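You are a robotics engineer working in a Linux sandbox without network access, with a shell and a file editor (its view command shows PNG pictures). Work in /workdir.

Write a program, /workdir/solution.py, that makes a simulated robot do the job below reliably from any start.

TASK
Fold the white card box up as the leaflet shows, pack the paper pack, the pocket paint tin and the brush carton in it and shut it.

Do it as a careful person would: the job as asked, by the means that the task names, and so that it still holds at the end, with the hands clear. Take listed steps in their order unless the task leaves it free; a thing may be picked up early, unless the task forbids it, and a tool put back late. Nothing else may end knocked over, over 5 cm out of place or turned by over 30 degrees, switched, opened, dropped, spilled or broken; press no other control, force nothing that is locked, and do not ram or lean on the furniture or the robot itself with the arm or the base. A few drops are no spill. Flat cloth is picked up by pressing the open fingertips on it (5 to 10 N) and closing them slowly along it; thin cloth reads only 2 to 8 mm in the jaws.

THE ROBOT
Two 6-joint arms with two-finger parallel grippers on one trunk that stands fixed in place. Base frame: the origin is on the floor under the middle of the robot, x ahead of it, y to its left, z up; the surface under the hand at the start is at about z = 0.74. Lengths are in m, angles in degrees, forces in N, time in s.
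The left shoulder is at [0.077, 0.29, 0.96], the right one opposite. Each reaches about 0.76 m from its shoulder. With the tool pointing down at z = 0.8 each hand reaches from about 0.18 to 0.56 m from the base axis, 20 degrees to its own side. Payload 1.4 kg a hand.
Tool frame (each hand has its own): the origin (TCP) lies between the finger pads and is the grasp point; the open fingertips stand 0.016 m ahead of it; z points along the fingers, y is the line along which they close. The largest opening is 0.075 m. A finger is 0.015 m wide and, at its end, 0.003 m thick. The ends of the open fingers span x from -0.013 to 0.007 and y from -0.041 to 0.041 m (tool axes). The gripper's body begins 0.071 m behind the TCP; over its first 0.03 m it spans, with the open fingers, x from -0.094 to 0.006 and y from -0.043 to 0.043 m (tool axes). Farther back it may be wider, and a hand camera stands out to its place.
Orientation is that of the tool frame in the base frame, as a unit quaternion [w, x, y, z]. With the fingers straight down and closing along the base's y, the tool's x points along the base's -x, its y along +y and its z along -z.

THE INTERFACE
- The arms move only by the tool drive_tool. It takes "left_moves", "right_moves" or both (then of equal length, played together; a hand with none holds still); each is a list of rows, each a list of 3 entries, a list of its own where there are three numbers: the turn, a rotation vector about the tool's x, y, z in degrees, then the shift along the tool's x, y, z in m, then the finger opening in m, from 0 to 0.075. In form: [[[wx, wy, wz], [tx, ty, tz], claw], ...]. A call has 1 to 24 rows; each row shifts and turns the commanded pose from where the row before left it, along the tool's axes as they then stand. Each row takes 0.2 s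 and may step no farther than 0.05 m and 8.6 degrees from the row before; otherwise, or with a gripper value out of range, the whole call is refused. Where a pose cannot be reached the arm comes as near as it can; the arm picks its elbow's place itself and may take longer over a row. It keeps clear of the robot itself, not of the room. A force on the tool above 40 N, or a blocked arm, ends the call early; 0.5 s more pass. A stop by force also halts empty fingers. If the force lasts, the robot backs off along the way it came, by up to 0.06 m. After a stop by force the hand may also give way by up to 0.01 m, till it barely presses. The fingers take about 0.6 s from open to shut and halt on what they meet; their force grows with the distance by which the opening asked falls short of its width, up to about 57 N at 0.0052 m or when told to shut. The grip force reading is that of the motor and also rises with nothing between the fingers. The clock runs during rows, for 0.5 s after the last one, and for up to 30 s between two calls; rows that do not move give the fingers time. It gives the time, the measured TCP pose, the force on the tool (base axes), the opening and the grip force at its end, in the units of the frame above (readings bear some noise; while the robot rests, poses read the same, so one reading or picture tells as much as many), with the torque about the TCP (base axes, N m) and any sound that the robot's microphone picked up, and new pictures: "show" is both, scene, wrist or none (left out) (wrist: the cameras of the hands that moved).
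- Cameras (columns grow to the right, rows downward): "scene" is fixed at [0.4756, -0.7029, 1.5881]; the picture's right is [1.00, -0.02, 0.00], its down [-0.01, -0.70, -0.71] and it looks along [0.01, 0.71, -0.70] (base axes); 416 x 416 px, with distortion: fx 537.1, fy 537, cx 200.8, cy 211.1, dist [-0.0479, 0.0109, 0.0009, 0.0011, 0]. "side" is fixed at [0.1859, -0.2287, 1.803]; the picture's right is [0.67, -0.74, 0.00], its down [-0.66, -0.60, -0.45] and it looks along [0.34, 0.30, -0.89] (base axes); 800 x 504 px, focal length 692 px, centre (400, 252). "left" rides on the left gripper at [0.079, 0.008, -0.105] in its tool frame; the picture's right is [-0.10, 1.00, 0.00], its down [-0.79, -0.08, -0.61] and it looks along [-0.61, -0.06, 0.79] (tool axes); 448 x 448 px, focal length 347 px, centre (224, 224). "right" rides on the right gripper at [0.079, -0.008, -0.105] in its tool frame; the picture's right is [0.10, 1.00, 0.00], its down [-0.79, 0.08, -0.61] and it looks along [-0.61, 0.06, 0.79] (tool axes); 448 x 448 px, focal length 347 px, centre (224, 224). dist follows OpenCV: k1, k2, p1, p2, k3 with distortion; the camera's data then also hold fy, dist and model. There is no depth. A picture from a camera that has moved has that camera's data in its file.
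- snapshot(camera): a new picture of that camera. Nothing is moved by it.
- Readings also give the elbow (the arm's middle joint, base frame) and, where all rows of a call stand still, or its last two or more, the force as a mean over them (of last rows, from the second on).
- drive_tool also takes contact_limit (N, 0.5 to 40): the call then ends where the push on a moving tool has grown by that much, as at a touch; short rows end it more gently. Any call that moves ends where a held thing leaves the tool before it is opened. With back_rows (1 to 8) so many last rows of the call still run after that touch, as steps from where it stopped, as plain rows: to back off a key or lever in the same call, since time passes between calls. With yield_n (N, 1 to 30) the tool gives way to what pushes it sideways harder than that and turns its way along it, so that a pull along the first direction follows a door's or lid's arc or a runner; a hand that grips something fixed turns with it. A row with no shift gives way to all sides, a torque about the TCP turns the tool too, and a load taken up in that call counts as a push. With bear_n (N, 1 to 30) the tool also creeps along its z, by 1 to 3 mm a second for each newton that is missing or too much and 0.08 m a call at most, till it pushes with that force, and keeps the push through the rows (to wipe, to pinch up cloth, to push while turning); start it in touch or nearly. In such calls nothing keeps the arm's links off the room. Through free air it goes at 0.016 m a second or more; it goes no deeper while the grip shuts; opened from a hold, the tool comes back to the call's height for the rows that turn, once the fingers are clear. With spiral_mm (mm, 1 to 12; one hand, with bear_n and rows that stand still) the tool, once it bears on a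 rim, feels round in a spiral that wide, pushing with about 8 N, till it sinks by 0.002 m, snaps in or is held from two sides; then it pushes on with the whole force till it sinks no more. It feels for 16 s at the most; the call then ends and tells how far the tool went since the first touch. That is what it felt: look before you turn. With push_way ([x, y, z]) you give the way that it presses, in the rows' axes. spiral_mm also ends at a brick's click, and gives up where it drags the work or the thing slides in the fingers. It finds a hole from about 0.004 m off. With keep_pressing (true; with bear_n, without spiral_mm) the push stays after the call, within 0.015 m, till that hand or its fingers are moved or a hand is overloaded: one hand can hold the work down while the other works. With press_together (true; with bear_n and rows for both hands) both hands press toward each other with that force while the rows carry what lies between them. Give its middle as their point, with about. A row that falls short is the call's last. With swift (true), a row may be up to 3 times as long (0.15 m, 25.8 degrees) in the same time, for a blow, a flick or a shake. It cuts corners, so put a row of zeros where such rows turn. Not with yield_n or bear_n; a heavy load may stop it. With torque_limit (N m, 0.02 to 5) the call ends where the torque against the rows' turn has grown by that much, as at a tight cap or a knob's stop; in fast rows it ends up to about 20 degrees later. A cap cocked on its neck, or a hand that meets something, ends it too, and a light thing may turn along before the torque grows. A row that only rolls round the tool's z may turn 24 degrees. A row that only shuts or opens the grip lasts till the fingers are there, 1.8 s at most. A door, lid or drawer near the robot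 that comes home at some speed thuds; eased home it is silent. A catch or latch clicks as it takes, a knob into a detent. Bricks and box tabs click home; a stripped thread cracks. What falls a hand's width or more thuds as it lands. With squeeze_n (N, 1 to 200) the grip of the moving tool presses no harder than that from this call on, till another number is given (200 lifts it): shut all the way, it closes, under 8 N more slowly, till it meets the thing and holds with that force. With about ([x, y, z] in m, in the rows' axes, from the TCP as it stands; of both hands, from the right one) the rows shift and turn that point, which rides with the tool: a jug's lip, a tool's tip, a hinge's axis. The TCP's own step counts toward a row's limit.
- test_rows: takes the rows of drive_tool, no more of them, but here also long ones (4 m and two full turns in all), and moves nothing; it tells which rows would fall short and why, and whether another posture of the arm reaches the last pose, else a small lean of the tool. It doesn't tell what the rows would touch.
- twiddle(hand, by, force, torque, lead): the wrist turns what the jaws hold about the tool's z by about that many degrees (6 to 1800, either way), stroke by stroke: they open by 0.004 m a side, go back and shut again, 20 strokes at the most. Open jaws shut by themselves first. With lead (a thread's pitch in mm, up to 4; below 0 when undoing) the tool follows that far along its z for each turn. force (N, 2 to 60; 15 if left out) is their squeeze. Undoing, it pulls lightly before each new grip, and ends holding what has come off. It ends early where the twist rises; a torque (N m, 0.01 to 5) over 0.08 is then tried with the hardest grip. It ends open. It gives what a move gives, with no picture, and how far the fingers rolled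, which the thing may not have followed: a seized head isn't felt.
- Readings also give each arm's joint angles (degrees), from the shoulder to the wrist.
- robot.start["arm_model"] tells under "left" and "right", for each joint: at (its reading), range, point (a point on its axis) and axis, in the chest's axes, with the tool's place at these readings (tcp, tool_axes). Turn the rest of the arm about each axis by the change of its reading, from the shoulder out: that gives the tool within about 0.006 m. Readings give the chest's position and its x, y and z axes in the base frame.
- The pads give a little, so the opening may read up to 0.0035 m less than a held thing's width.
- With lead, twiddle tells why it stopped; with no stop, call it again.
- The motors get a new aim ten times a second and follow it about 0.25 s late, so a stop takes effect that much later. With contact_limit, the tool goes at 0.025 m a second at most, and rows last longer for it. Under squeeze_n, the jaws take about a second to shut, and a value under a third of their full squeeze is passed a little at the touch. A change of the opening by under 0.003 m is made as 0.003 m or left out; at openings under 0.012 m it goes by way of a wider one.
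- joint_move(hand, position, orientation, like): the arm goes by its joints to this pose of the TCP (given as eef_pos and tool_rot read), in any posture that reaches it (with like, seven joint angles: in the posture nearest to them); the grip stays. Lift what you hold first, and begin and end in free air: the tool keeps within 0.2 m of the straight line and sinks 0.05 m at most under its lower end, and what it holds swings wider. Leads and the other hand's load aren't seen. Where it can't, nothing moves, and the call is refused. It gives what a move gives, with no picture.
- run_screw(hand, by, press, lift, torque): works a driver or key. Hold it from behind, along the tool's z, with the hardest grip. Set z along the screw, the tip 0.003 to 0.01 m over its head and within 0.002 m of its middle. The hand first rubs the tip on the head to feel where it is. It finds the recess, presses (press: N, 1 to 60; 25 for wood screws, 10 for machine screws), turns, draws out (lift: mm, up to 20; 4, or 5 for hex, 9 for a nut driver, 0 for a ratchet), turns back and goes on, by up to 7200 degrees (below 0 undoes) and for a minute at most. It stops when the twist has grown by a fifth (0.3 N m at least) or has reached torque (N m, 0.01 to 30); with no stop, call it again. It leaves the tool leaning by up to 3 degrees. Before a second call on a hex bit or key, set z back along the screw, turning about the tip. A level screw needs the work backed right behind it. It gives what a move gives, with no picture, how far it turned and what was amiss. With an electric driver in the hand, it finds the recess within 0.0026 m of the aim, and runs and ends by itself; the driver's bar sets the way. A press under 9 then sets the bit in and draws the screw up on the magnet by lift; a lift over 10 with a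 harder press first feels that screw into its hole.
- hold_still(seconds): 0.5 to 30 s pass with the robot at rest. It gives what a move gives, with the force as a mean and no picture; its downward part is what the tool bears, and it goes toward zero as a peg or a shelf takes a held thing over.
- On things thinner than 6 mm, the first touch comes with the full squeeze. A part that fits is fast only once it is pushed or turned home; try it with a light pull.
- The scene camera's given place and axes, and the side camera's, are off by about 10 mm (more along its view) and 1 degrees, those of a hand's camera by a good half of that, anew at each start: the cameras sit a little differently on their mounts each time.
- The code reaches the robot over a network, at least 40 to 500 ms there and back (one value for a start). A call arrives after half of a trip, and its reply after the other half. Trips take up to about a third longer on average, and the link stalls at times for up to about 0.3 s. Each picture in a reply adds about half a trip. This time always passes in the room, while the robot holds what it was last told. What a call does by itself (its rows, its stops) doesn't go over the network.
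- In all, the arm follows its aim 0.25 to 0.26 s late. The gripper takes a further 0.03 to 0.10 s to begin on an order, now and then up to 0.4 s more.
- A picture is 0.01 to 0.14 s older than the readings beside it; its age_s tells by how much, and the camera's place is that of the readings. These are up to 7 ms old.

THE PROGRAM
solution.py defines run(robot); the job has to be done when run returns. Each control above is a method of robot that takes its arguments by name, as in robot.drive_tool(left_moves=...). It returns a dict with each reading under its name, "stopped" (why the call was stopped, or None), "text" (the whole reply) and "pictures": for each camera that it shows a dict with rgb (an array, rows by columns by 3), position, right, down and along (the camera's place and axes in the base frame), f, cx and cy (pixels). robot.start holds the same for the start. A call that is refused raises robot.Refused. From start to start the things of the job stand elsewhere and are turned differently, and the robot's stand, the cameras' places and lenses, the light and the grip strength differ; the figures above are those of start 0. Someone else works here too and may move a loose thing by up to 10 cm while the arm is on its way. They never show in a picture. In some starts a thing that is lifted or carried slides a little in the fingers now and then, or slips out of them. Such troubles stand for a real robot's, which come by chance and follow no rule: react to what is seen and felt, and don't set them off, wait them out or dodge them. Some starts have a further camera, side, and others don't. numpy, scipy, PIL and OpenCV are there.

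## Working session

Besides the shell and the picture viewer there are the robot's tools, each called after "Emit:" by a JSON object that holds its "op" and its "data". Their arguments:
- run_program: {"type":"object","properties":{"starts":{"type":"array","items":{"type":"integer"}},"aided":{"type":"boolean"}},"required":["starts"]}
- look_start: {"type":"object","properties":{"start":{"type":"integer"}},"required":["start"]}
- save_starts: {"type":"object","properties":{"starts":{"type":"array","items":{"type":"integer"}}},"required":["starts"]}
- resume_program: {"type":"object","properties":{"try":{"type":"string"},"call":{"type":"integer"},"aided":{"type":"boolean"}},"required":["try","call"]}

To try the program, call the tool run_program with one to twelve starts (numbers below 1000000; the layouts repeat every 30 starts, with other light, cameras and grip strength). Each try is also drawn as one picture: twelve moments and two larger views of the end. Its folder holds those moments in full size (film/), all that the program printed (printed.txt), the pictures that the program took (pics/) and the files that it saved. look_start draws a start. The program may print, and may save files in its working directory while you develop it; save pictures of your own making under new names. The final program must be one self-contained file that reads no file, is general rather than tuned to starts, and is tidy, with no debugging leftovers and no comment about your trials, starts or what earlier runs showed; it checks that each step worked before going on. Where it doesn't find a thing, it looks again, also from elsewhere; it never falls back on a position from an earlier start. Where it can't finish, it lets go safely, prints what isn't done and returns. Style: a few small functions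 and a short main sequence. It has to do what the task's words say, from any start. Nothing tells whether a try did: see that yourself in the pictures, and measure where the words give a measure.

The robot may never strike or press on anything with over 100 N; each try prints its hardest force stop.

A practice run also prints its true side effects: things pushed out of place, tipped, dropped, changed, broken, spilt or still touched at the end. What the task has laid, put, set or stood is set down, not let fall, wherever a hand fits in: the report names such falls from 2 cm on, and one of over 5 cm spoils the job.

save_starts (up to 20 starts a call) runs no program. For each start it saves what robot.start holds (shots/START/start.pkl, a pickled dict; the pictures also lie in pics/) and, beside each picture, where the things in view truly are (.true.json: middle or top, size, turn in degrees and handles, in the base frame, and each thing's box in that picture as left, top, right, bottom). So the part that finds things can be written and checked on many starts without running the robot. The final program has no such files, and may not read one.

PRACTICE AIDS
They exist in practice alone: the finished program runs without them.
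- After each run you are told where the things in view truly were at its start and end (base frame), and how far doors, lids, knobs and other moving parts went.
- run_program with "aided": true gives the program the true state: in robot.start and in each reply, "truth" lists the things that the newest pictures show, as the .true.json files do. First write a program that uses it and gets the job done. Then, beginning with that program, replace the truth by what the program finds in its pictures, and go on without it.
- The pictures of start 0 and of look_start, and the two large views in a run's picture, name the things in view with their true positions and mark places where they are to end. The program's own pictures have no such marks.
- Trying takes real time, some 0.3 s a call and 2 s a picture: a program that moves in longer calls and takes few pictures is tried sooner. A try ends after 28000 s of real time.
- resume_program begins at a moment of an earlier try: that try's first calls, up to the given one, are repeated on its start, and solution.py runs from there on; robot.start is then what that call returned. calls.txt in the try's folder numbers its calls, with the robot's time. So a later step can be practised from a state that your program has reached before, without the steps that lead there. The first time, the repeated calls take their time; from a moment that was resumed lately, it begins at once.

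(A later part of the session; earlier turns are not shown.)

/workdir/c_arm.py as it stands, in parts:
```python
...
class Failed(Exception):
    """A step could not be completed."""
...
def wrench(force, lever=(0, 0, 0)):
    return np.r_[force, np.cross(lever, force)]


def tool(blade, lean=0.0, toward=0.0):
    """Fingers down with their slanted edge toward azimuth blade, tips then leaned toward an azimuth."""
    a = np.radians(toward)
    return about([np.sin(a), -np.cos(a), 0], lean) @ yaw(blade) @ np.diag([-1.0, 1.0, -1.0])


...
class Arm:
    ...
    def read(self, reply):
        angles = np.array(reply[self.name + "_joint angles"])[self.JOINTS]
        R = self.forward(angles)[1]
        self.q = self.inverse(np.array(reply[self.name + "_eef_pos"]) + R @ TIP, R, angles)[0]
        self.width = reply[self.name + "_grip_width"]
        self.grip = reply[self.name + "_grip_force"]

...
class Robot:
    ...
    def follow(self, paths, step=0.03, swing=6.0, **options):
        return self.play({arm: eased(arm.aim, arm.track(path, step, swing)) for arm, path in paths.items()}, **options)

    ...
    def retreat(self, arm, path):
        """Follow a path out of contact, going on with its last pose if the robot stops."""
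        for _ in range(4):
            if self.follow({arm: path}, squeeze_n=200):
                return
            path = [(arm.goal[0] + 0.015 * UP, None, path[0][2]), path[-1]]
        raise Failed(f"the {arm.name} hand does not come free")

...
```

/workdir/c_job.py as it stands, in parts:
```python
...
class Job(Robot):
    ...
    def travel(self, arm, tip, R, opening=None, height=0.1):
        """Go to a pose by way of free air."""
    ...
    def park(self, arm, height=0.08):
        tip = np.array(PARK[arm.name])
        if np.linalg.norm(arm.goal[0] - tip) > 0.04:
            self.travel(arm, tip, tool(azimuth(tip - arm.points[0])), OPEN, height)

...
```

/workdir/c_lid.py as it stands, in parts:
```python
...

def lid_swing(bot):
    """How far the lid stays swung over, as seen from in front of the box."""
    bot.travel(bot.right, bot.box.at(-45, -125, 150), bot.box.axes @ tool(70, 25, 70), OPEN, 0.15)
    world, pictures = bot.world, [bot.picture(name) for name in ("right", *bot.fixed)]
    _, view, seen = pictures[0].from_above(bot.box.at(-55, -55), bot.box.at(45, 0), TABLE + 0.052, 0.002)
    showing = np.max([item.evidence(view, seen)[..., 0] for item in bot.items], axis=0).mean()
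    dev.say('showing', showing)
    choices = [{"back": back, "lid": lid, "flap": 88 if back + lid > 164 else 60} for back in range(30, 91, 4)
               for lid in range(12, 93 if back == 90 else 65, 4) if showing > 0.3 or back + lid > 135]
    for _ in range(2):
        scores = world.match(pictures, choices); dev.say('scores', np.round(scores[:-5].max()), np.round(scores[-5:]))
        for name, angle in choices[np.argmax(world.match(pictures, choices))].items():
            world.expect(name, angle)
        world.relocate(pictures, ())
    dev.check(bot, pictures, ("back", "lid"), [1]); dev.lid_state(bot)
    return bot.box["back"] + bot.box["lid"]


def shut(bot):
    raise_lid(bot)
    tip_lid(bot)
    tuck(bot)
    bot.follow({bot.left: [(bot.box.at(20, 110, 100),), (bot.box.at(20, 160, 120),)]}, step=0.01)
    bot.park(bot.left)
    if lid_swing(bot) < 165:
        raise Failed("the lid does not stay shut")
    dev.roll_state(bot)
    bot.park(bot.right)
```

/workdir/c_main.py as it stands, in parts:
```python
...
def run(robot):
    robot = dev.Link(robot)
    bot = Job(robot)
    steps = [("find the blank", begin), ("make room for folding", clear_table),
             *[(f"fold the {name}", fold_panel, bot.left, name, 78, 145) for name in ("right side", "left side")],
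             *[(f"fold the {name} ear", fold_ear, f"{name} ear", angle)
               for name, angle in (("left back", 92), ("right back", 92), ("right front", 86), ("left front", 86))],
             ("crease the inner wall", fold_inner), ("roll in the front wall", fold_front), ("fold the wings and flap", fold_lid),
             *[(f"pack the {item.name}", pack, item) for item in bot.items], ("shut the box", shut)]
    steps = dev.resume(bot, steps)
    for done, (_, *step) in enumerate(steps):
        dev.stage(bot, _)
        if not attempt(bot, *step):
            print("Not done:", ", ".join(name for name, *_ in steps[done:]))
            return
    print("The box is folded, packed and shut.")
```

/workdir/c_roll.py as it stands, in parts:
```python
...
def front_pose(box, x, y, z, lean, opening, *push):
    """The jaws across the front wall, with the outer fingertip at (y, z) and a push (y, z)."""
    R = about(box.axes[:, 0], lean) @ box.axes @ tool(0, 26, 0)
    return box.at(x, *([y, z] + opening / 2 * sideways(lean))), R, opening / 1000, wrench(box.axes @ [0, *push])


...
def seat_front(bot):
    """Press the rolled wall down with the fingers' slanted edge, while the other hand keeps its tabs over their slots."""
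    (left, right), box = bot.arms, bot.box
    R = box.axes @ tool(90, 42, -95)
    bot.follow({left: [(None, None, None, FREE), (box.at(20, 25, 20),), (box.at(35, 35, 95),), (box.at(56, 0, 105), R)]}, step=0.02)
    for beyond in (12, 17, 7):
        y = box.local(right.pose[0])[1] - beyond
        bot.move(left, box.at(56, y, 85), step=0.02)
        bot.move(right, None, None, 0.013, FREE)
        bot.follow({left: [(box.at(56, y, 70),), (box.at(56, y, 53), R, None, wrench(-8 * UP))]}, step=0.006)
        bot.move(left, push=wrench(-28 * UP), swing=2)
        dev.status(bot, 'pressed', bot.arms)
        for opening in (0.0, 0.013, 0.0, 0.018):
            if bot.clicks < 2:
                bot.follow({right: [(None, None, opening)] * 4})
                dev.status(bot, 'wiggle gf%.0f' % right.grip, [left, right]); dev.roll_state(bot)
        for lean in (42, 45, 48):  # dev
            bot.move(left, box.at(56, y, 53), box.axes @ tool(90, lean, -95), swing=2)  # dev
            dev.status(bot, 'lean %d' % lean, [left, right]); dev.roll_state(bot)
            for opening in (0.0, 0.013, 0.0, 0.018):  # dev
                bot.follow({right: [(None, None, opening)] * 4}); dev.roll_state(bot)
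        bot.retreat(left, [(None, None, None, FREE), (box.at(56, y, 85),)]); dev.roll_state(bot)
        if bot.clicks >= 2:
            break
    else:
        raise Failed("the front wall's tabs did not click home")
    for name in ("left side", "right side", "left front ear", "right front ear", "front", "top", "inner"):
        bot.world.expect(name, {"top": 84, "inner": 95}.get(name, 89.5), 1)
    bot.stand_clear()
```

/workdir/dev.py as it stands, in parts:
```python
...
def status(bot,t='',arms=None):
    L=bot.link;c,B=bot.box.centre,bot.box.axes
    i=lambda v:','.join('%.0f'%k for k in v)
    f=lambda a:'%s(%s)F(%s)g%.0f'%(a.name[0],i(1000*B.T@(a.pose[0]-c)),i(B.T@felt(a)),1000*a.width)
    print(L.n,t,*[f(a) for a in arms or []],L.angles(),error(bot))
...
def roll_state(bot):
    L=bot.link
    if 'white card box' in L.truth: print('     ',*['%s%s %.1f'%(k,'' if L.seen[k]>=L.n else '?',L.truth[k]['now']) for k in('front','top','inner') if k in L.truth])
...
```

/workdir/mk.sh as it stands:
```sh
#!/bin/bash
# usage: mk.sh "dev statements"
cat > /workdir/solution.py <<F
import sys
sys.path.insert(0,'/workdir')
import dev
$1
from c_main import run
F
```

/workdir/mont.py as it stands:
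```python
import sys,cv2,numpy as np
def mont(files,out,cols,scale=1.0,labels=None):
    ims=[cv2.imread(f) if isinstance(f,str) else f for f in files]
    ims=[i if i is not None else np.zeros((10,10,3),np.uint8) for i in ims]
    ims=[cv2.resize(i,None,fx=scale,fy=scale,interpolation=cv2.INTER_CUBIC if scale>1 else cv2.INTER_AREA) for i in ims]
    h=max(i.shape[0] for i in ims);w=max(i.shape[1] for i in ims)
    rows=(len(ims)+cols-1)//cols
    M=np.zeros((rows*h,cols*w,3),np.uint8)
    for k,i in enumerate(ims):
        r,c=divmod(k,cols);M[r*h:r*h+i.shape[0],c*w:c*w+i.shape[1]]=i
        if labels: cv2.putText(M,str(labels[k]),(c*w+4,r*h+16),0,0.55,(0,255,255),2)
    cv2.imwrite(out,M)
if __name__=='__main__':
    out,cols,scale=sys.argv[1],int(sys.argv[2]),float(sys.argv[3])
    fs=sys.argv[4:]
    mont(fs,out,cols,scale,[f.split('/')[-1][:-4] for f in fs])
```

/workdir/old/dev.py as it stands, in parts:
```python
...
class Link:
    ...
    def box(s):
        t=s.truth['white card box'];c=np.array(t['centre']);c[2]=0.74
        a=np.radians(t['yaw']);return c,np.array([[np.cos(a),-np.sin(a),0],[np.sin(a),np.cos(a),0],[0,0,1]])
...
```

Emit:
{"op": "resume_program", "data": {"try": "119_start225", "call": 299, "aided": true}}

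```text
start 225: the program ran to its end; ended at 817 s after 73 calls; force stops 0; side effects: none; picture: runs/126_start225/film.png
truly, at the start (base frame, m): white card box middle [0.421, 0.217, 0.741], turned 12.0 degrees; paper pack middle [0.533, -0.022, 0.748], turned 112.0 degrees; white card box inside top [0.421, 0.218, 0.743], turned 12.0 degrees; pocket paint tin middle [0.349, -0.106, 0.749], turned 116.0 degrees; brush carton middle [0.568, -0.179, 0.748], turned -114.0 degrees; white card box left side middle [0.312, 0.193, 0.741], turned to 0.0 degrees (shut 90.0, open 0.0); white card box left back ear middle [0.291, 0.292, 0.741], turned to 0.0 degrees (shut 90.0, open 0.0); white card box back wall middle [0.4, 0.316, 0.741], turned to -0.0 degrees (shut 90.0, open 0.0); white card box left front ear middle [0.334, 0.093, 0.741], turned to -0.0 degrees (shut 90.0, open 0.0); white card box left lid wing middle [0.28, 0.392, 0.741], turned to 0.0 degrees (shut 90.0, open 0.0); white card box front wall middle [0.443, 0.117, 0.741], turned to -0.0 degrees (shut 90.0, open 0.0); white card box inner wall middle [0.455, 0.062, 0.741], turned to -0.0 degrees (shut 90.0, open 0.0); white card box lid middle [0.379, 0.41, 0.741], turned to -0.0 degrees (shut 90.0, open 0.0); white card box wall top middle [0.449, 0.089, 0.741], turned to -0.0 degrees (shut 90.0, open 0.0); white card box right side middle [0.53, 0.24, 0.741], turned to 0.0 degrees (shut 90.0, open 0.0); white card box right back ear middle [0.509, 0.339, 0.741], turned to 0.0 degrees (shut 90.0, open 0.0)
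truly, at the end (base frame, m): white card box middle [0.408, 0.194, 0.741], turned 0.0 degrees; paper pack middle [0.491, -0.095, 0.748], turned 1.0 degrees; white card box inside top [0.408, 0.195, 0.743], turned 0.0 degrees; pocket paint tin middle [0.349, -0.106, 0.749], turned 116.0 degrees; brush carton middle [0.568, -0.179, 0.748], turned -114.0 degrees; white card box left lid wing middle [0.308, 0.396, 0.742], turned to 0.7 degrees (shut 90.0, open 0.0); white card box lid flap middle [0.409, 0.484, 0.742], turned to 0.3 degrees (shut 90.0, open 0.0); white card box lid middle [0.409, 0.392, 0.742], turned to -0.0 degrees (shut 90.0, open 0.0); white card box left back ear middle [0.349, 0.267, 0.767], turned to 91.2 degrees (shut 90.0, open 0.0); white card box back wall middle [0.408, 0.295, 0.742], turned to 0.0 degrees (shut 90.0, open 0.0); white card box left side middle [0.321, 0.194, 0.767], turned to 89.1 degrees (shut 90.0, open 0.0); brass thumb nut middle [0.369, 0.75, 0.746], turned -90.0 degrees; white card box right lid wing middle [0.51, 0.394, 0.742], turned to 0.5 degrees (shut 90.0, open 0.0); white card box right back ear middle [0.467, 0.264, 0.767], turned to 94.4 degrees (shut 90.0, open 0.0); white card box left front ear middle [0.35, 0.121, 0.767], turned to 89.6 degrees (shut 90.0, open 0.0)
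truly, parts that move: white card box left side turns from 90 (shut) to 0 (open) degrees: 0 at the start, 0 to 137.4 on the way, 89.1 at the end; white card box left back ear turns from 90 (shut) to 0 (open) degrees: 0 at the start, -5.8 to 160.1 on the way, 91.2 at the end; white card box back wall turns from 90 (shut) to 0 (open) degrees: -0 at the start, -1 to 0.4 on the way, 0 at the end; white card box left front ear turns from 90 (shut) to 0 (open) degrees: -0 at the start, -5.8 to 153.5 on the way, 89.6 at the end; white card box left lid wing turns from 90 (shut) to 0 (open) degrees: 0 at the start, 0 to 0.8 on the way, 0.7 at the end; white card box front wall turns from 90 (shut) to 0 (open) degrees: -0 at the start, -0.8 to 91.4 on the way, 89.4 at the end; white card box inner wall turns from 90 (shut) to 0 (open) degrees: -0 at the start, -0 to 123.5 on the way, 92.9 at the end; white card box lid turns from 90 (shut) to 0 (open) degrees: -0 at the start, -0.3 to 0.2 on the way, -0 at the end
```

```bash
cd /workdir && d=$(ls -d runs/126_*); sed -n '/clamped/,$p' $d/log.txt
```

```text
338 clamped r(-35,-74,15)F(-1,-1,-2)g8 l(17,26,3)F(1,-1,-20)g0 top=56 | -5 1 0 t0
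344 pressed l(48,-87,49)F(-0,-3,-30)g0 r(-35,-78,15)F(-0,0,0)g13 inner=105 top=70 RF=90 | -7 -4 0 t0
345 wiggle gf52 l(48,-87,49)F(-0,-2,-30)g0 r(-35,-80,15)F(-0,0,0)g8 inner=108 top=73 | -7 -4 0 t0
      front 89.9 top 72.8 inner 107.5
  ! 346 heard: click, click
346 wiggle gf0 l(49,-87,48)F(-0,-2,-30)g0 r(-35,-79,15)F(-0,0,0)g13 L=89 inner=95 top=84 | -7 -4 0 t0
      front 90.3 top 84.3 inner 95.3
347 lean 42 l(49,-87,48)F(-0,-2,-29)g0 r(-35,-79,15)F(-0,0,0)g13  | -7 -4 0 t0
      front 90.3 top 84.5 inner 95.3
      front 89.8 top 85.7 inner 94.9
      front 89.7 top 85.8 inner 94.7
      front 89.7 top 85.9 inner 94.7
      front 89.7 top 85.9 inner 94.6
352 lean 45 l(50,-86,48)F(2,1,-26)g0 r(-35,-80,16)F(-0,1,-1)g18  | -7 -4 0 t0
      front 89.6 top 86.2 inner 94.3
      front 89.6 top 86.2 inner 94.3
      front 89.6 top 86.3 inner 94.2
      front 89.7 top 86.3 inner 94.3
      front 89.7 top 86.3 inner 94.2
357 lean 48 l(50,-85,48)F(2,1,-25)g0 r(-35,-79,16)F(-0,1,-1)g18 top=88 | -7 -4 0 t0
      front 89.7 top 87.7 inner 92.9
      front 89.7 top 87.7 inner 92.9
      front 89.7 top 87.7 inner 92.8
      front 89.7 top 87.7 inner 92.9
      front 89.8 top 87.7 inner 92.8
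      front 89.4 top 86.3 inner 92.9
== stop t=817 real=575 saved at 372
The box is folded, packed and shut.
```

```bash
cd /workdir && cp c_roll_120.py c_roll.py && python3 - <<'E'
s=open('c_roll.py').read()
s=s.replace('''        bot.retreat(left, [(None, None, None, FREE), (box.at(56, y, 85),)])
''','''        for lean in (46, 49, 52, 55):  # dev
            bot.follow({left: [(box.at(56, y, 53), box.axes @ tool(90, lean, -95), None, wrench(-20 * UP)), (None, None, None, wrench(-28 * UP))]}, swing=2)  # dev
            dev.status(bot, 'lean %d' % lean, [left, right]); dev.roll_state(bot)
        for opening in (0.0, 0.013):  # dev
            bot.follow({right: [(None, None, opening)] * 4}); dev.roll_state(bot)
        bot.link.snapshot(camera='scene'); bot.link.snapshot(camera='right')  # dev
        bot.retreat(left, [(None, None, None, FREE), (box.at(56, y, 85),)]); dev.roll_state(bot)
''')
open('c_roll.py','w').write(s)
E
./mk.sh "dev.RESUME=('119_start225',299);dev.UNTIL='roll'"
```

```text
(no output)
```

Emit:
{"op": "resume_program", "data": {"try": "119_start225", "call": 299, "aided": true}}

```text
start 225: the program ran to its end; ended at 811 s after 68 calls; force stops 2, the hardest at 41 N; side effects: none; picture: runs/127_start225/film.png
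truly, at the start (base frame, m): white card box middle [0.421, 0.217, 0.741], turned 12.0 degrees; paper pack middle [0.533, -0.022, 0.748], turned 112.0 degrees; white card box inside top [0.421, 0.218, 0.743], turned 12.0 degrees; pocket paint tin middle [0.349, -0.106, 0.749], turned 116.0 degrees; brush carton middle [0.568, -0.179, 0.748], turned -114.0 degrees; white card box left side middle [0.312, 0.193, 0.741], turned to 0.0 degrees (shut 90.0, open 0.0); white card box left back ear middle [0.291, 0.292, 0.741], turned to 0.0 degrees (shut 90.0, open 0.0); white card box back wall middle [0.4, 0.316, 0.741], turned to -0.0 degrees (shut 90.0, open 0.0); white card box left front ear middle [0.334, 0.093, 0.741], turned to -0.0 degrees (shut 90.0, open 0.0); white card box left lid wing middle [0.28, 0.392, 0.741], turned to 0.0 degrees (shut 90.0, open 0.0); white card box front wall middle [0.443, 0.117, 0.741], turned to -0.0 degrees (shut 90.0, open 0.0); white card box inner wall middle [0.455, 0.062, 0.741], turned to -0.0 degrees (shut 90.0, open 0.0); white card box lid middle [0.379, 0.41, 0.741], turned to -0.0 degrees (shut 90.0, open 0.0); white card box wall top middle [0.449, 0.089, 0.741], turned to -0.0 degrees (shut 90.0, open 0.0); white card box right side middle [0.53, 0.24, 0.741], turned to 0.0 degrees (shut 90.0, open 0.0); white card box right back ear middle [0.509, 0.339, 0.741], turned to 0.0 degrees (shut 90.0, open 0.0)
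truly, at the end (base frame, m): white card box middle [0.408, 0.2, 0.741], turned -2.0 degrees; paper pack middle [0.491, -0.095, 0.748], turned 1.0 degrees; white card box inside top [0.408, 0.202, 0.743], turned -2.0 degrees; pocket paint tin middle [0.349, -0.106, 0.749], turned 116.0 degrees; brush carton middle [0.568, -0.179, 0.748], turned -114.0 degrees; white card box left lid wing middle [0.313, 0.405, 0.742], turned to 0.7 degrees (shut 90.0, open 0.0); white card box lid flap middle [0.417, 0.491, 0.742], turned to 0.3 degrees (shut 90.0, open 0.0); white card box left back ear middle [0.351, 0.275, 0.767], turned to 91.2 degrees (shut 90.0, open 0.0); white card box lid middle [0.414, 0.399, 0.741], turned to -0.0 degrees (shut 90.0, open 0.0); white card box left side middle [0.321, 0.203, 0.767], turned to 89.1 degrees (shut 90.0, open 0.0); white card box back wall middle [0.411, 0.302, 0.741], turned to -0.0 degrees (shut 90.0, open 0.0); brass thumb nut middle [0.369, 0.75, 0.746], turned -90.0 degrees; white card box right back ear middle [0.469, 0.27, 0.767], turned to 94.4 degrees (shut 90.0, open 0.0); white card box right lid wing middle [0.515, 0.399, 0.742], turned to 0.7 degrees (shut 90.0, open 0.0); white card box left front ear middle [0.348, 0.129, 0.767], turned to 89.6 degrees (shut 90.0, open 0.0)
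truly, parts that move: white card box left side turns from 90 (shut) to 0 (open) degrees: 0 at the start, 0 to 89.1 on the way, 89.1 at the end; white card box left back ear turns from 90 (shut) to 0 (open) degrees: 0 at the start, 0 to 91.3 on the way, 91.2 at the end; white card box back wall turns from 90 (shut) to 0 (open) degrees: -0 at the start, -1.1 to 2 on the way, -0 at the end; white card box left front ear turns from 90 (shut) to 0 (open) degrees: -0 at the start, -0 to 95.2 on the way, 89.6 at the end; white card box left lid wing turns from 90 (shut) to 0 (open) degrees: 0 at the start, 0 to 0.7 on the way, 0.7 at the end; white card box front wall turns from 90 (shut) to 0 (open) degrees: -0 at the start, -0 to 91.4 on the way, 89.4 at the end; white card box inner wall turns from 90 (shut) to 0 (open) degrees: -0 at the start, -0 to 123 on the way, 94.6 at the end; white card box lid turns from 90 (shut) to 0 (open) degrees: -0 at the start, -0.5 to 0.2 on the way, -0 at the end
```

```bash
cd /workdir && d=$(ls -d runs/127_*); sed -n '/clamped/,$p' $d/log.txt; python3 mont.py /tmp/m.png 2 1.5 $(ls $d/pics/*.png | tail -2)
```

```text
340 clamped r(-35,-74,20)F(0,0,-5)g8 l(17,27,3)F(0,-2,-21)g0 top=56 | -5 1 0 t0
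346 pressed l(47,-85,50)F(0,-2,-29)g0 r(-35,-76,19)F(0,0,-2)g12 inner=106 top=70 R=88 | -6 -1 0 t1
347 wiggle gf46 l(47,-85,49)F(0,-3,-29)g0 r(-35,-76,18)F(0,1,-2)g9 top=73 | -6 -1 0 t0
      front 89.9 top 72.9 inner 107.3
  ! 348 heard: click, click
348 wiggle gf0 l(47,-85,48)F(0,-2,-29)g0 r(-35,-77,18)F(0,0,-2)g13 inner=96 top=84 | -6 -1 0 t0
      front 89.9 top 84.0 inner 95.8
349 lean 46 l(49,-83,48)F(2,-1,-27)g0 r(-35,-77,18)F(0,0,-2)g13 inner=93 top=88 | -6 -1 0 t0
      front 89.6 top 87.6 inner 92.9
350 lean 49 l(50,-83,49)F(3,0,-25)g0 r(-35,-77,18)F(0,0,-2)g13  | -6 -1 0 t0
      front 89.6 top 87.6 inner 92.9
  STOP 351 stopped in row 11 (left hand): the force on the tool passed its limit at 40 N (the readings are from after the
351 lean 52 l(52,-84,58)F(4,1,-23)g0 r(-35,-76,19)F(0,0,-2)g13  | -5 0 0 t0
      front 89.5 top 86.2 inner 92.9
  STOP 352 stopped in row 18 (left hand): the force on the tool passed its limit at 41 N (the readings are from after the
352 lean 55 l(58,-85,63)F(4,1,-23)g0 r(-34,-75,19)F(-0,0,-2)g13  | -4 0 0 t6
      front 89.4 top 86.2 inner 92.9
      front 89.5 top 86.3 inner 94.3
      front 89.4 top 84.5 inner 94.6
      front 89.4 top 84.5 inner 94.6
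== stop t=811 real=144 saved at 367
The box is folded, packed and shut.
```

View /tmp/m.png

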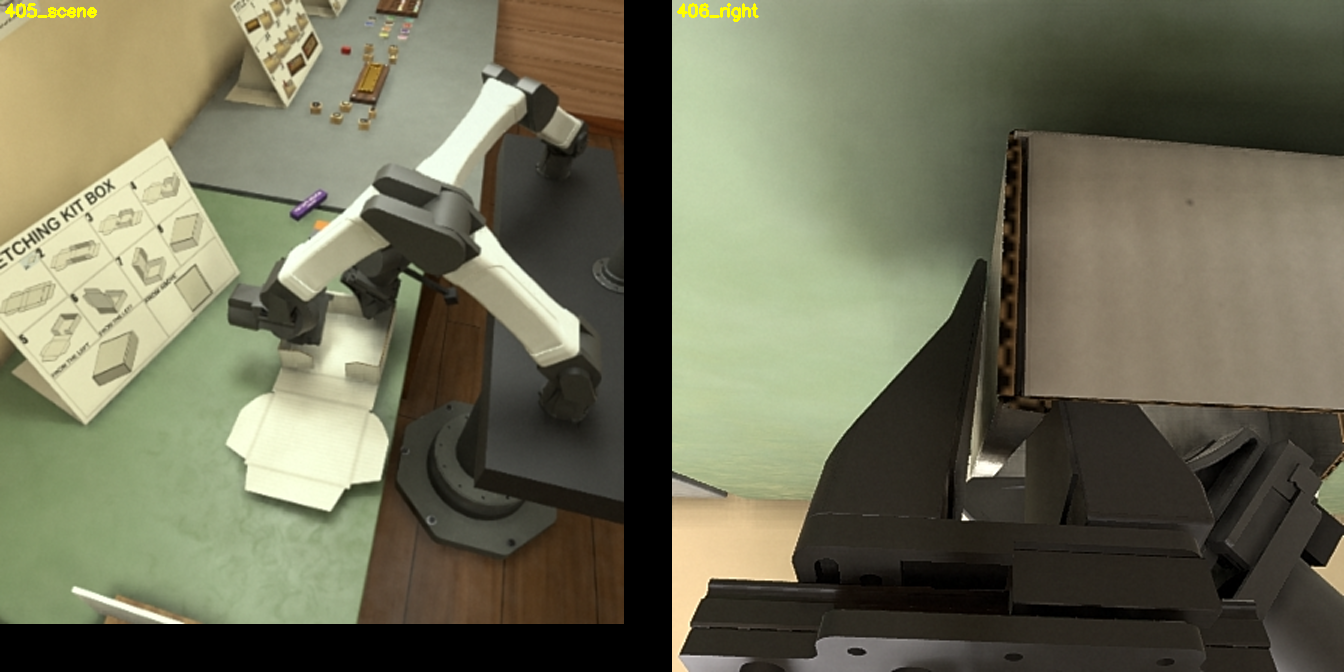

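```bash
cd /workdir && cp c_roll_120.py c_roll.py && python3 - <<'E'
s=open('c_lid.py').read()
a=s.index('def lid_swing')
s=s.replace('''def lid_swing(bot):
    """How far the lid stays swung over, as seen from in front of the box."""''','''def check_shut(bot):
    """See from in front of the box that the lid stays down."""''')
s=s.replace('''    return bot.box["back"] + bot.box["lid"]
''','''    dev.roll_state(bot)
    if bot.box["back"] + bot.box["lid"] < 165:
        raise Failed("the lid does not stay shut")
''')
a=s.index('    if lid_swing(bot) < 165')
s=s[:a]+'''    check_shut(bot)


def press_home(bot):
    """Press the lid's edge and the rolled wall, which a grip works upward, down with the side of the shut fingers."""
    def pose(z, down=0):
        return front_pose(bot.box, 5, -59, z, 49, 0, 0, -down)

    bot.travel(bot.right, *pose(80)[:3], 0.1)
    bot.follow({bot.right: [pose(56), pose(49, 8), pose(48, 25)] + [()] * 8}, step=0.006, swing=2)
    dev.status(bot, 'home', [bot.right]); dev.roll_state(bot)
    bot.retreat(bot.right, [pose(48), pose(56), pose(90)])
    check_shut(bot)
    bot.park(bot.right)
'''
open('c_lid.py','w').write(s)
s=open('c_main.py').read()
s=s.replace('''("shut the box", shut)]''','''("shut the box", shut),
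             ("press the front edge home", press_home)]''')
open('c_main.py','w').write(s)
E
tail -32 c_lid.py | head -16; sed -n '/def retreat/,/def guide/p' c_arm.py | head -30; ./mk.sh "dev.RESUME=('119_start225',574)"
```

```text
               for lid in range(12, 93 if back == 90 else 65, 4) if showing > 0.3 or back + lid > 135]
    for _ in range(2):
        scores = world.match(pictures, choices); dev.say('scores', np.round(scores[:-5].max()), np.round(scores[-5:]))
        for name, angle in choices[np.argmax(world.match(pictures, choices))].items():
            world.expect(name, angle)
        world.relocate(pictures, ())
    dev.check(bot, pictures, ("back", "lid"), [1]); dev.lid_state(bot)
    dev.roll_state(bot)
    if bot.box["back"] + bot.box["lid"] < 165:
        raise Failed("the lid does not stay shut")


def shut(bot):
    raise_lid(bot)
    tip_lid(bot)
    tuck(bot)
    def retreat(self, arm, path):
        """Follow a path out of contact, going on with its last pose if the robot stops."""
        for _ in range(4):
            if self.follow({arm: path}, squeeze_n=200):
                return
            path = [(arm.goal[0] + 0.015 * UP, None, path[0][2]), path[-1]]
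        raise Failed(f"the {arm.name} hand does not come free")

    def anchor(self, arm):
        """Give the arm an absolute aim again if a stop has left its command uncertain."""
        if not arm.adrift:
            return
        tip, R = arm.forward(arm.aim)[:2]
        with contextlib.suppress(self.link.Refused):
            self.take(self.link.joint_move(hand=arm.name, position=(tip - R @ TIP).tolist(),
                                           orientation=np.roll(Rotation.from_matrix(R).as_quat(), 1).tolist(),
                                           like=np.insert(arm.aim, 2, 0).tolist()))
            arm.command, arm.adrift = (tip, R), bool(self.reply["stopped"])

    def swing(self, arm, q, opening=None):
        """Go straight through the joint angles, in free air."""
        self.anchor(arm)
        path = np.linspace(arm.aim, q, 12)
        poses = [arm.forward(step)[:2] for step in path]
        count = 1 + int(11 * max(max(np.linalg.norm(b[0] - a[0]) / 0.04, np.linalg.norm(rotvec(a[1].T @ b[1])) / 0.125)
                                 for a, b in zip(poses, poses[1:])))
        opening = arm.opening if opening is None else opening
        steps = np.linspace(arm.aim, q, count + 1)[1:]
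        return self.play({arm: eased(arm.aim, [(step, opening, FREE) for step in steps])})
```

Emit:
{"op": "resume_program", "data": {"try": "119_start225", "call": 574, "aided": true}}

```text
start 225: the program ran to its end; ended at 1404 s after 51 calls; force stops 0; side effects: none; picture: runs/128_start225/film.png
truly, at the start (base frame, m): white card box middle [0.421, 0.217, 0.741], turned 12.0 degrees; paper pack middle [0.533, -0.022, 0.748], turned 112.0 degrees; white card box inside top [0.421, 0.218, 0.743], turned 12.0 degrees; pocket paint tin middle [0.349, -0.106, 0.749], turned 116.0 degrees; brush carton middle [0.568, -0.179, 0.748], turned -114.0 degrees; white card box left side middle [0.312, 0.193, 0.741], turned to 0.0 degrees (shut 90.0, open 0.0); white card box left back ear middle [0.291, 0.292, 0.741], turned to 0.0 degrees (shut 90.0, open 0.0); white card box back wall middle [0.4, 0.316, 0.741], turned to -0.0 degrees (shut 90.0, open 0.0); white card box left front ear middle [0.334, 0.093, 0.741], turned to -0.0 degrees (shut 90.0, open 0.0); white card box left lid wing middle [0.28, 0.392, 0.741], turned to 0.0 degrees (shut 90.0, open 0.0); white card box front wall middle [0.443, 0.117, 0.741], turned to -0.0 degrees (shut 90.0, open 0.0); white card box inner wall middle [0.455, 0.062, 0.741], turned to -0.0 degrees (shut 90.0, open 0.0); white card box lid middle [0.379, 0.41, 0.741], turned to -0.0 degrees (shut 90.0, open 0.0); white card box wall top middle [0.449, 0.089, 0.741], turned to -0.0 degrees (shut 90.0, open 0.0); white card box right side middle [0.53, 0.24, 0.741], turned to 0.0 degrees (shut 90.0, open 0.0); white card box right back ear middle [0.509, 0.339, 0.741], turned to 0.0 degrees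 (shut 90.0, open 0.0)
truly, at the end (base frame, m): white card box middle [0.398, 0.154, 0.741], turned 2.0 degrees; paper pack middle [0.375, 0.189, 0.751], turned 2.0 degrees; pocket paint tin middle [0.377, 0.129, 0.752], turned 2.0 degrees; brush carton middle [0.446, 0.158, 0.751], turned 92.0 degrees; white card box left back ear middle [0.338, 0.225, 0.767], turned to 89.4 degrees (shut 90.0, open 0.0); white card box back wall middle [0.396, 0.231, 0.767], turned to 87.6 degrees (shut 90.0, open 0.0); white card box left lid wing middle [0.316, 0.156, 0.769], turned to 88.4 degrees (shut 90.0, open 0.0); white card box left side middle [0.312, 0.151, 0.767], turned to 89.7 degrees (shut 90.0, open 0.0); brass thumb nut middle [0.369, 0.75, 0.746], turned -90.0 degrees; white card box right back ear middle [0.455, 0.229, 0.767], turned to 89.5 degrees (shut 90.0, open 0.0); white card box lid middle [0.398, 0.161, 0.788], turned to 95.0 degrees (shut 90.0, open 0.0)
truly, parts that move: white card box left side turns from 90 (shut) to 0 (open) degrees: 0 at the start, 0 to 89.7 on the way, 89.7 at the end; white card box left back ear turns from 90 (shut) to 0 (open) degrees: 0 at the start, 0 to 93.9 on the way, 89.4 at the end; white card box back wall turns from 90 (shut) to 0 (open) degrees: -0 at the start, -1.2 to 90.6 on the way, 87.6 at the end; white card box left front ear turns from 90 (shut) to 0 (open) degrees: -0 at the start, -0 to 90 on the way, 89.6 at the end; white card box left lid wing turns from 90 (shut) to 0 (open) degrees: 0 at the start, 0 to 88.5 on the way, 88.4 at the end; white card box front wall turns from 90 (shut) to 0 (open) degrees: -0 at the start, -0 to 90.5 on the way, 89.6 at the end; white card box inner wall turns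 from 90 (shut) to 0 (open) degrees: -0 at the start, -0 to 101.7 on the way, 101.7 at the end; white card box lid turns from 90 (shut) to 0 (open) degrees: -0 at the start, -1.3 to 95.1 on the way, 95 at the end
```

```bash
cd /workdir && d=$(ls -d runs/128_*); tail -14 $d/log.txt
```

```text
   scores 147.0 [129. 144. 178. 171. 231.]
615 see back 88/88 lid 94/95 at 402 155 1  | -4 -1 1 t0
      back 88 lid 95 flap 85 LW 88 RW 89
      front 89.6 top 77.3 inner 101.7
== press the front edge home t=1367 real=166 saved at 615
619 home r(-8,-66,32)F(-0,-1,-24)g0 LB=90 back=88 lid=95 RB=90 flap=85 | -4 -1 1 t0
      front 89.6 top 77.3 inner 101.7
   showing 0.0
   scores 110.0 [ 89. 106. 141. 133. 205.]
   scores 119.0 [118. 128. 163. 162. 234.]
624 see back 88/88 lid 94/95 at 402 155 1  | -4 -1 1 t0
      back 88 lid 95 flap 85 LW 88 RW 89
      front 89.6 top 77.3 inner 101.7
The box is folded, packed and shut.
```

```bash
cd /workdir && cat c_lid.py && cat c_main.py && cat build.py && cat mk.sh
```

```text
from c_item import *

# ---------------------------------------------------------------- the lid


def lid_point(angle, along, inward=0.0):
    """Place (y, z) of a point along the lid and inward of it, when the lid has swung up by an angle."""
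    back = min(0.87 * angle, 90)
    return [76.5, 1.4] + 50 * sideways(back) + along * sideways(angle) + inward * sideways(angle + 90)


def lid_pose(box, angle, along, lean, opening, ahead=0, down=0, finger=1):
    """The rear fingertip (or the front one, -1) on the outside of the lid, pushing ahead and down."""
    middle = lid_point(angle, along, -2) + finger * opening / 2 * sideways(180 - lean)
    return (box.at(20, *middle), about(box.axes[:, 0], -lean) @ box.axes @ tool(0, 15, 0), opening / 1000,
            wrench(box.axes @ [0, -ahead, -down]))


def corner_pose(box, angle, flap, *push):
    """One fingertip on the lid and the other on its flap, which they fold to an angle."""
    span = 28 * sideways(angle) + 24 * sideways(angle + flap) + 2 * sideways(angle + 90) - 1.4 * sideways(angle + flap + 90)
    return lid_pose(box, angle, 115, wrap(180 - azimuth(span)), np.linalg.norm(span), *push)


def notch_pose(box, angle, gap=0, ahead=0, down=3):
    """One fingertip behind the back wall, pushing ahead, and the other pressing down on the lid."""
    rear, front = np.array([78 + gap, 40]), lid_point(angle, 52, -2)
    lever = box.axes @ [0, *(front - rear)] / 2000
    return (box.at(20, *(front + rear) / 2), about(box.axes[:, 0], azimuth(rear - front)) @ box.axes @ tool(0, 15, 0),
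            2 * np.linalg.norm(lever),
            wrench(-ahead * box.axes[:, 1], -lever) + wrench(box.axes @ [0, *down * sideways(angle + 90)], lever))


def tuck_pose(box, angle, flap, off=0):
    """The shut fingertips on the outside of the flap, pushing it in."""
    inward = sideways(angle + flap + 90)
    y, z = lid_point(angle, 143) + 27 * sideways(angle + flap) - (2 + off) * inward
    return front_pose(box, 10, y, z, 50, 0, *0.1 * (flap - 55) * (off == 0) * inward)


def clamp_pose(box, y, z, lean, opening, down=0):
    """The jaws across the left end of the front wall, where the wrist is out of the lid's way."""
    return box.at(-56, y, z), about(box.axes[:, 0], lean) @ box.axes @ tool(0, 25, 0), opening / 1000, wrench(-down * UP)


def clamp(bot):
    """Hold the box by its front wall with the right hand."""
    arm = bot.right
    bot.park(bot.left)
    bot.travel(arm, *clamp_pose(bot.box, -73, 80, 0, 75)[:3], 0.08)
    bot.survey(arm)
    bot.follow({arm: [clamp_pose(bot.box, -75, z, 0, 30) for z in (80, 80, 26)]}, step=0.012)
    for push in (8, 4, 0) if arm.pose[0][2] < TABLE + 0.038 else ():
        if bot.follow({arm: [clamp_pose(bot.box, -73, 26, 0, 0, down) for down in (0, 0, 0, push)]}):
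            break
        bot.anchor(arm)
    dev.status(bot, 'clamp', [arm])
    if not 0.005 < arm.width < 0.016:
        raise Failed("the front wall was missed")


def unclamp(bot):
    keys = [(-73, 26, 0, 22)] * 3 + [(-77, 65, 15, 22), (-150, 75, 35, 22), (-200, 100, 45, 0)]
    bot.follow({bot.right: [clamp_pose(bot.box, *key) for key in keys]}, step=0.01)
    bot.anchor(bot.right)


def fold_wing(bot, name):
    """Fold a wing of the clamped box, shifting the box if the wing's edge gives the finger no purchase."""
    try:
        fold_panel(bot, bot.left, name, 87, 155)
    except Failed:
        place = bot.world.state[World.PLACE]
        carry(bot, bot.right, place + [np.copysign(14, bot.place[0] - place[0]), 0, 0])
        fold_panel(bot, bot.left, name, 87, 155)


def fold_lid(bot):
    """Fold the wings square, and the flap only so far that its spring will hold the lid shut."""
    arm = bot.left
    clamp(bot)
    for name in ("left wing", "right wing"):
        fold_wing(bot, name)
    for _ in range(3):
        if find_crease(bot, arm, "flap").angle > 52:
            unclamp(bot)
            return bot.survey(arm)
        bend(bot, arm, *take_panel(bot, arm, "flap"), 108)
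        let_go(bot, arm)
    raise Failed("the flap does not stay folded")


def lift_lid(bot):
    """Draw the lid up by a wing, so that it stays clear of the table."""
    arm = bot.left

    def pose(angle, opening, higher=0):
        R = about(bot.box.axes[:, 0], angle - 10) @ bot.box.axes @ tool(-90)
        return bot.box.at(82.1, *lid_point(angle, 105, 20 + higher)), R, opening

    bot.travel(arm, *pose(0, 0.05, 60), 0.08)
    bot.survey(arm)
    bot.follow({arm: [pose(0, 0.04, 60), pose(0, 0.04)] + [pose(0, 0.0)] * 4}, step=0.015)
    dev.status(bot, 'pinched', [arm])
    if arm.width < 0.001:
        raise Failed("the wing was missed")
    bot.follow({arm: [pose(angle, 0.0) for angle in np.linspace(0, 55, 12)] + [()] * 5}, step=0.015)
    dev.status(bot, 'lifted', [arm])
    bot.follow({arm: [pose(angle, 0.0) for angle in np.linspace(55, 17, 8)] + [pose(17, 0.04)] * 3 + [pose(17, 0.04, 50)]},
               step=0.015)
    bot.world.expect("back", 15, 4)


def raise_lid(bot):
    """Swing the lid up from behind, until the left hand holds the box down by it and the right one can leave."""
    left = bot.left
    clamp(bot)
    bot.place[1] = 140                       # the left hand needs room behind the lid
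    if bot.box["back"] + bot.box["lid"] < 9:
        carry(bot, bot.right, bot.place)
        lift_lid(bot)
    box = bot.box
    bot.travel(left, *lid_pose(box, 8, 200, 18, 75)[:3], 0.125)
    for name in ("back", "lid"):
        bot.world.expect(name, 40, 25)
    keys = [(7, 190, 32, 75), (7, 160, 42, 75), (10, 128, 45, 75), (28, 124, 45, 75), (45, 120, 45, 75), (68, 119, 45, 75, 1),
            (90, 120, 52, 75, 1.5), (103, 120, 57, 75, 1.5), (103, 118, 57, 48, 1.5)]
    bot.follow({left: [lid_pose(box, *key) for key in keys]}, step=0.012)
    bot.follow({left: [corner_pose(box, 102, 56, 1.5, 0), corner_pose(box, 102, 76, 0, 3.5)]}, step=0.008)
    dev.status(bot, 'corner', [left]); dev.lid_state(bot)
    unclamp(bot)


def lid_angle(box, picture):
    """How far the lid has swung, from where the bright flap ends against the dark inside."""
    angles = np.arange(137, 164, 0.5)
    edges = [[box.at(x, *lid_point(angle, 143) + 41.4 * sideways(angle + 60)) for x in range(-30, 30, 5)] for angle in angles]
    light = lookup(picture.white[..., None], picture.project(np.array(edges))).mean((1, 2))
    drops = light[:-2] - light[2:]
    dev.say('lid', angles[1 + drops.argmax()], drops.max())
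    if drops.max() < 0.3:
        raise Failed("the flap is not to be seen")
    return angles[1 + drops.argmax()]


def tip_lid(bot):
    """Bring the lid over, and move the left hand's fingers to either side of its hinge."""
    box = bot.box
    keys = [(135, 115, 22, 50, 0, 2), (145, 110, 42, 75, 0, 2), (145, 55, 42, 75, 0, 2.5), (142, 125, 32, 75, 0, 2.5, -1),
            (142, 58, 32, 75, 0, 2.5, -1)]
    bot.follow({bot.left: [corner_pose(box, 115, 76, 0, 3), corner_pose(box, 125, 76, 0, 2.5)]
                + [lid_pose(box, *key) for key in keys]}, step=0.008)


def tuck(bot):
    """Lower the lid with the left hand, which also backs the box, while the right one steers the flap in."""
    (left, right), box = bot.arms, bot.box
    bot.follow({left: [notch_pose(box, 150, 16), notch_pose(box, 150)]}, step=0.008)
    bot.follow({right: [front_pose(box, 10, -120, 120, 50, 0, 0, 0)]}, step=0.015)
    dev.status(bot, 'notch', bot.arms); dev.lid_state(bot); dev.save(bot)
    angle = lid_angle(box, bot.picture("right"))
    if dev.spoil('tuck'): return
    bot.follow({right: [tuck_pose(box, angle, 60, off) for off in (25, 10)]}, step=0.015)
    for angle, flap in ((angle + 1, 68), (max(angle, 155), 85), (158, 98), (160, 103)):
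        backing = notch_pose(box, angle, 0, 0.04 * (flap - 55))[3]
        bot.follow({right: [tuck_pose(box, angle, flap)], left: [(None, None, None, backing)]}, step=0.006, swing=3)
        dev.status(bot, 'push', bot.arms)
    bot.follow({left: [notch_pose(box, angle, 0, 2, down) for angle, down in ((160, 5), (163, 6), (166, 7), (170, 9), (175, 11))],
                right: [tuck_pose(box, 162, 103)]}, step=0.006, swing=2)
    dev.status(bot, 'down', bot.arms); dev.lid_state(bot)
    bot.follow({right: [front_pose(box, 10, y, z, 50, 0, 0, 0) for y, z in ((-72, 70), (-120, 100))]}, step=0.008, swing=3)
    bot.follow({left: [notch_pose(box, 180, 2, 0, 14)] * 3}, step=0.006, swing=3)
    dev.status(bot, 'pressed', bot.arms)
    bot.follow({left: [notch_pose(box, 180, 8, 0, 0), notch_pose(box, 165, 16, 0, 0)]}, step=0.008)


def check_shut(bot):
    """See from in front of the box that the lid stays down."""
    bot.travel(bot.right, bot.box.at(-45, -125, 150), bot.box.axes @ tool(70, 25, 70), OPEN, 0.15)
    world, pictures = bot.world, [bot.picture(name) for name in ("right", *bot.fixed)]
    _, view, seen = pictures[0].from_above(bot.box.at(-55, -55), bot.box.at(45, 0), TABLE + 0.052, 0.002)
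    showing = np.max([item.evidence(view, seen)[..., 0] for item in bot.items], axis=0).mean()
    dev.say('showing', showing)
    choices = [{"back": back, "lid": lid, "flap": 88 if back + lid > 164 else 60} for back in range(30, 91, 4)
               for lid in range(12, 93 if back == 90 else 65, 4) if showing > 0.3 or back + lid > 135]
    for _ in range(2):
        scores = world.match(pictures, choices); dev.say('scores', np.round(scores[:-5].max()), np.round(scores[-5:]))
        for name, angle in choices[np.argmax(world.match(pictures, choices))].items():
            world.expect(name, angle)
        world.relocate(pictures, ())
    dev.check(bot, pictures, ("back", "lid"), [1]); dev.lid_state(bot)
    dev.roll_state(bot)
    if bot.box["back"] + bot.box["lid"] < 165:
        raise Failed("the lid does not stay shut")


def shut(bot):
    raise_lid(bot)
    tip_lid(bot)
    tuck(bot)
    bot.follow({bot.left: [(bot.box.at(20, 110, 100),), (bot.box.at(20, 160, 120),)]}, step=0.01)
    bot.park(bot.left)
    check_shut(bot)


def press_home(bot):
    """Press the lid's edge and the rolled wall, which a grip works upward, down with the side of the shut fingers."""
    def pose(z, down=0):
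        return front_pose(bot.box, 5, -59, z, 49, 0, 0, -down)

    bot.travel(bot.right, *pose(80)[:3], 0.1)
    bot.follow({bot.right: [pose(56), pose(49, 8), pose(48, 25)] + [()] * 8}, step=0.006, swing=2)
    dev.status(bot, 'home', [bot.right]); dev.roll_state(bot)
    bot.retreat(bot.right, [pose(48), pose(56), pose(90)])
    check_shut(bot)
    bot.park(bot.right)
from c_lid import *

# ---------------------------------------------------------------- the job


def begin(bot):
    """Find the blank and the gap to the next table, and choose where to work."""
    pictures = bot.overview()
    if not bot.world.find_blank(pictures) and not any(bot.world.find_blank([view]) for view in bot.lookouts(("left", "right"))):
        raise Failed("the blank is not to be seen")
    bot.calibrate(bot.left, bot.box.at(0, 30))
    for picture in pictures:
        picture.calibrate(bot.world.state[World.PARTS[picture.name]])
    near, right = table_corner(pictures)
    bot.place = np.array([np.clip(1000 * near + 82, 408, 422), 197, -1])
    bot.gap = np.linspace([0.2, right - 0.01, TABLE], [0.8, right - 0.01, TABLE], 40)
    dev.say('edge', near, right, bot.place)


def clear_table(bot):
    set_box(bot, [bot.place[0], np.clip(1000 * bot.box.centre[1] + 30, bot.place[1], 290), 0], (20, 40, 6))
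    bot.park(bot.left)
    bot.calibrate(bot.right, bot.box.at(0, -130))
    make_room(bot)


def fold_front(bot):
    roll_front(bot)
    seat_front(bot)


def attempt(bot, step, *arguments):
    """Do a step, starting it afresh if it fails; False if it cannot be done."""
    for again in range(3):
        if again and dev.ONCE: break
        try:
            if again and bot.place is not None:
                bot.survey(None)
            if step not in (begin, clear_table) and bot.box["back"] < 30:
                set_box(bot, bot.place)
            step(bot, *arguments)
            return True
        except (Failed, bot.link.Refused) as trouble:
            print("Trouble:", trouble)
            bot.stand_clear()
    return False


def run(robot):
    robot = dev.Link(robot)
    bot = Job(robot)
    steps = [("find the blank", begin), ("make room for folding", clear_table),
             *[(f"fold the {name}", fold_panel, bot.left, name, 78, 145) for name in ("right side", "left side")],
             *[(f"fold the {name} ear", fold_ear, f"{name} ear", angle)
               for name, angle in (("left back", 92), ("right back", 92), ("right front", 86), ("left front", 86))],
             ("crease the inner wall", fold_inner), ("roll in the front wall", fold_front), ("fold the wings and flap", fold_lid),
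             *[(f"pack the {item.name}", pack, item) for item in bot.items], ("shut the box", shut),
             ("press the front edge home", press_home)]
    steps = dev.resume(bot, steps)
    for done, (_, *step) in enumerate(steps):
        dev.stage(bot, _)
        if not attempt(bot, *step):
            print("Not done:", ", ".join(name for name, *_ in steps[done:]))
            return
    print("The box is folded, packed and shut.")
"""concatenate the parts into the final program"""
import re,sys
HEAD='''"""Fold a flat card blank into a box, pack three things into it and shut the lid, with two soft arms.

A Kalman filter fits a folding model of the blank to the cameras' pictures. It tracks where the box lies, how far
each crease is folded and how the arms' readings err, and all motions are planned from that model.
"""
'''
out=[HEAD]
for name in 'arm box see job fold roll item lid main'.split():
    lines=[l for l in open(f'c_{name}.py').read().split('\n') if not re.search(r'^from c_\w+ import|\bdev\.|import dev|# dev',l)]
    out.append('\n'.join(lines).strip('\n')+'\n\n\n')
s=''.join(out).rstrip('\n')+'\n'
open(sys.argv[1] if len(sys.argv)>1 else 'solution.py','w').write(s)
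print(len(s.split('\n')),'lines; longest',max(map(len,s.split('\n'))))
compile(s,'solution.py','exec')
#!/bin/bash
# usage: mk.sh "dev statements"
cat > /workdir/solution.py <<F
import sys
sys.path.insert(0,'/workdir')
import dev
$1
from c_main import run
F
```

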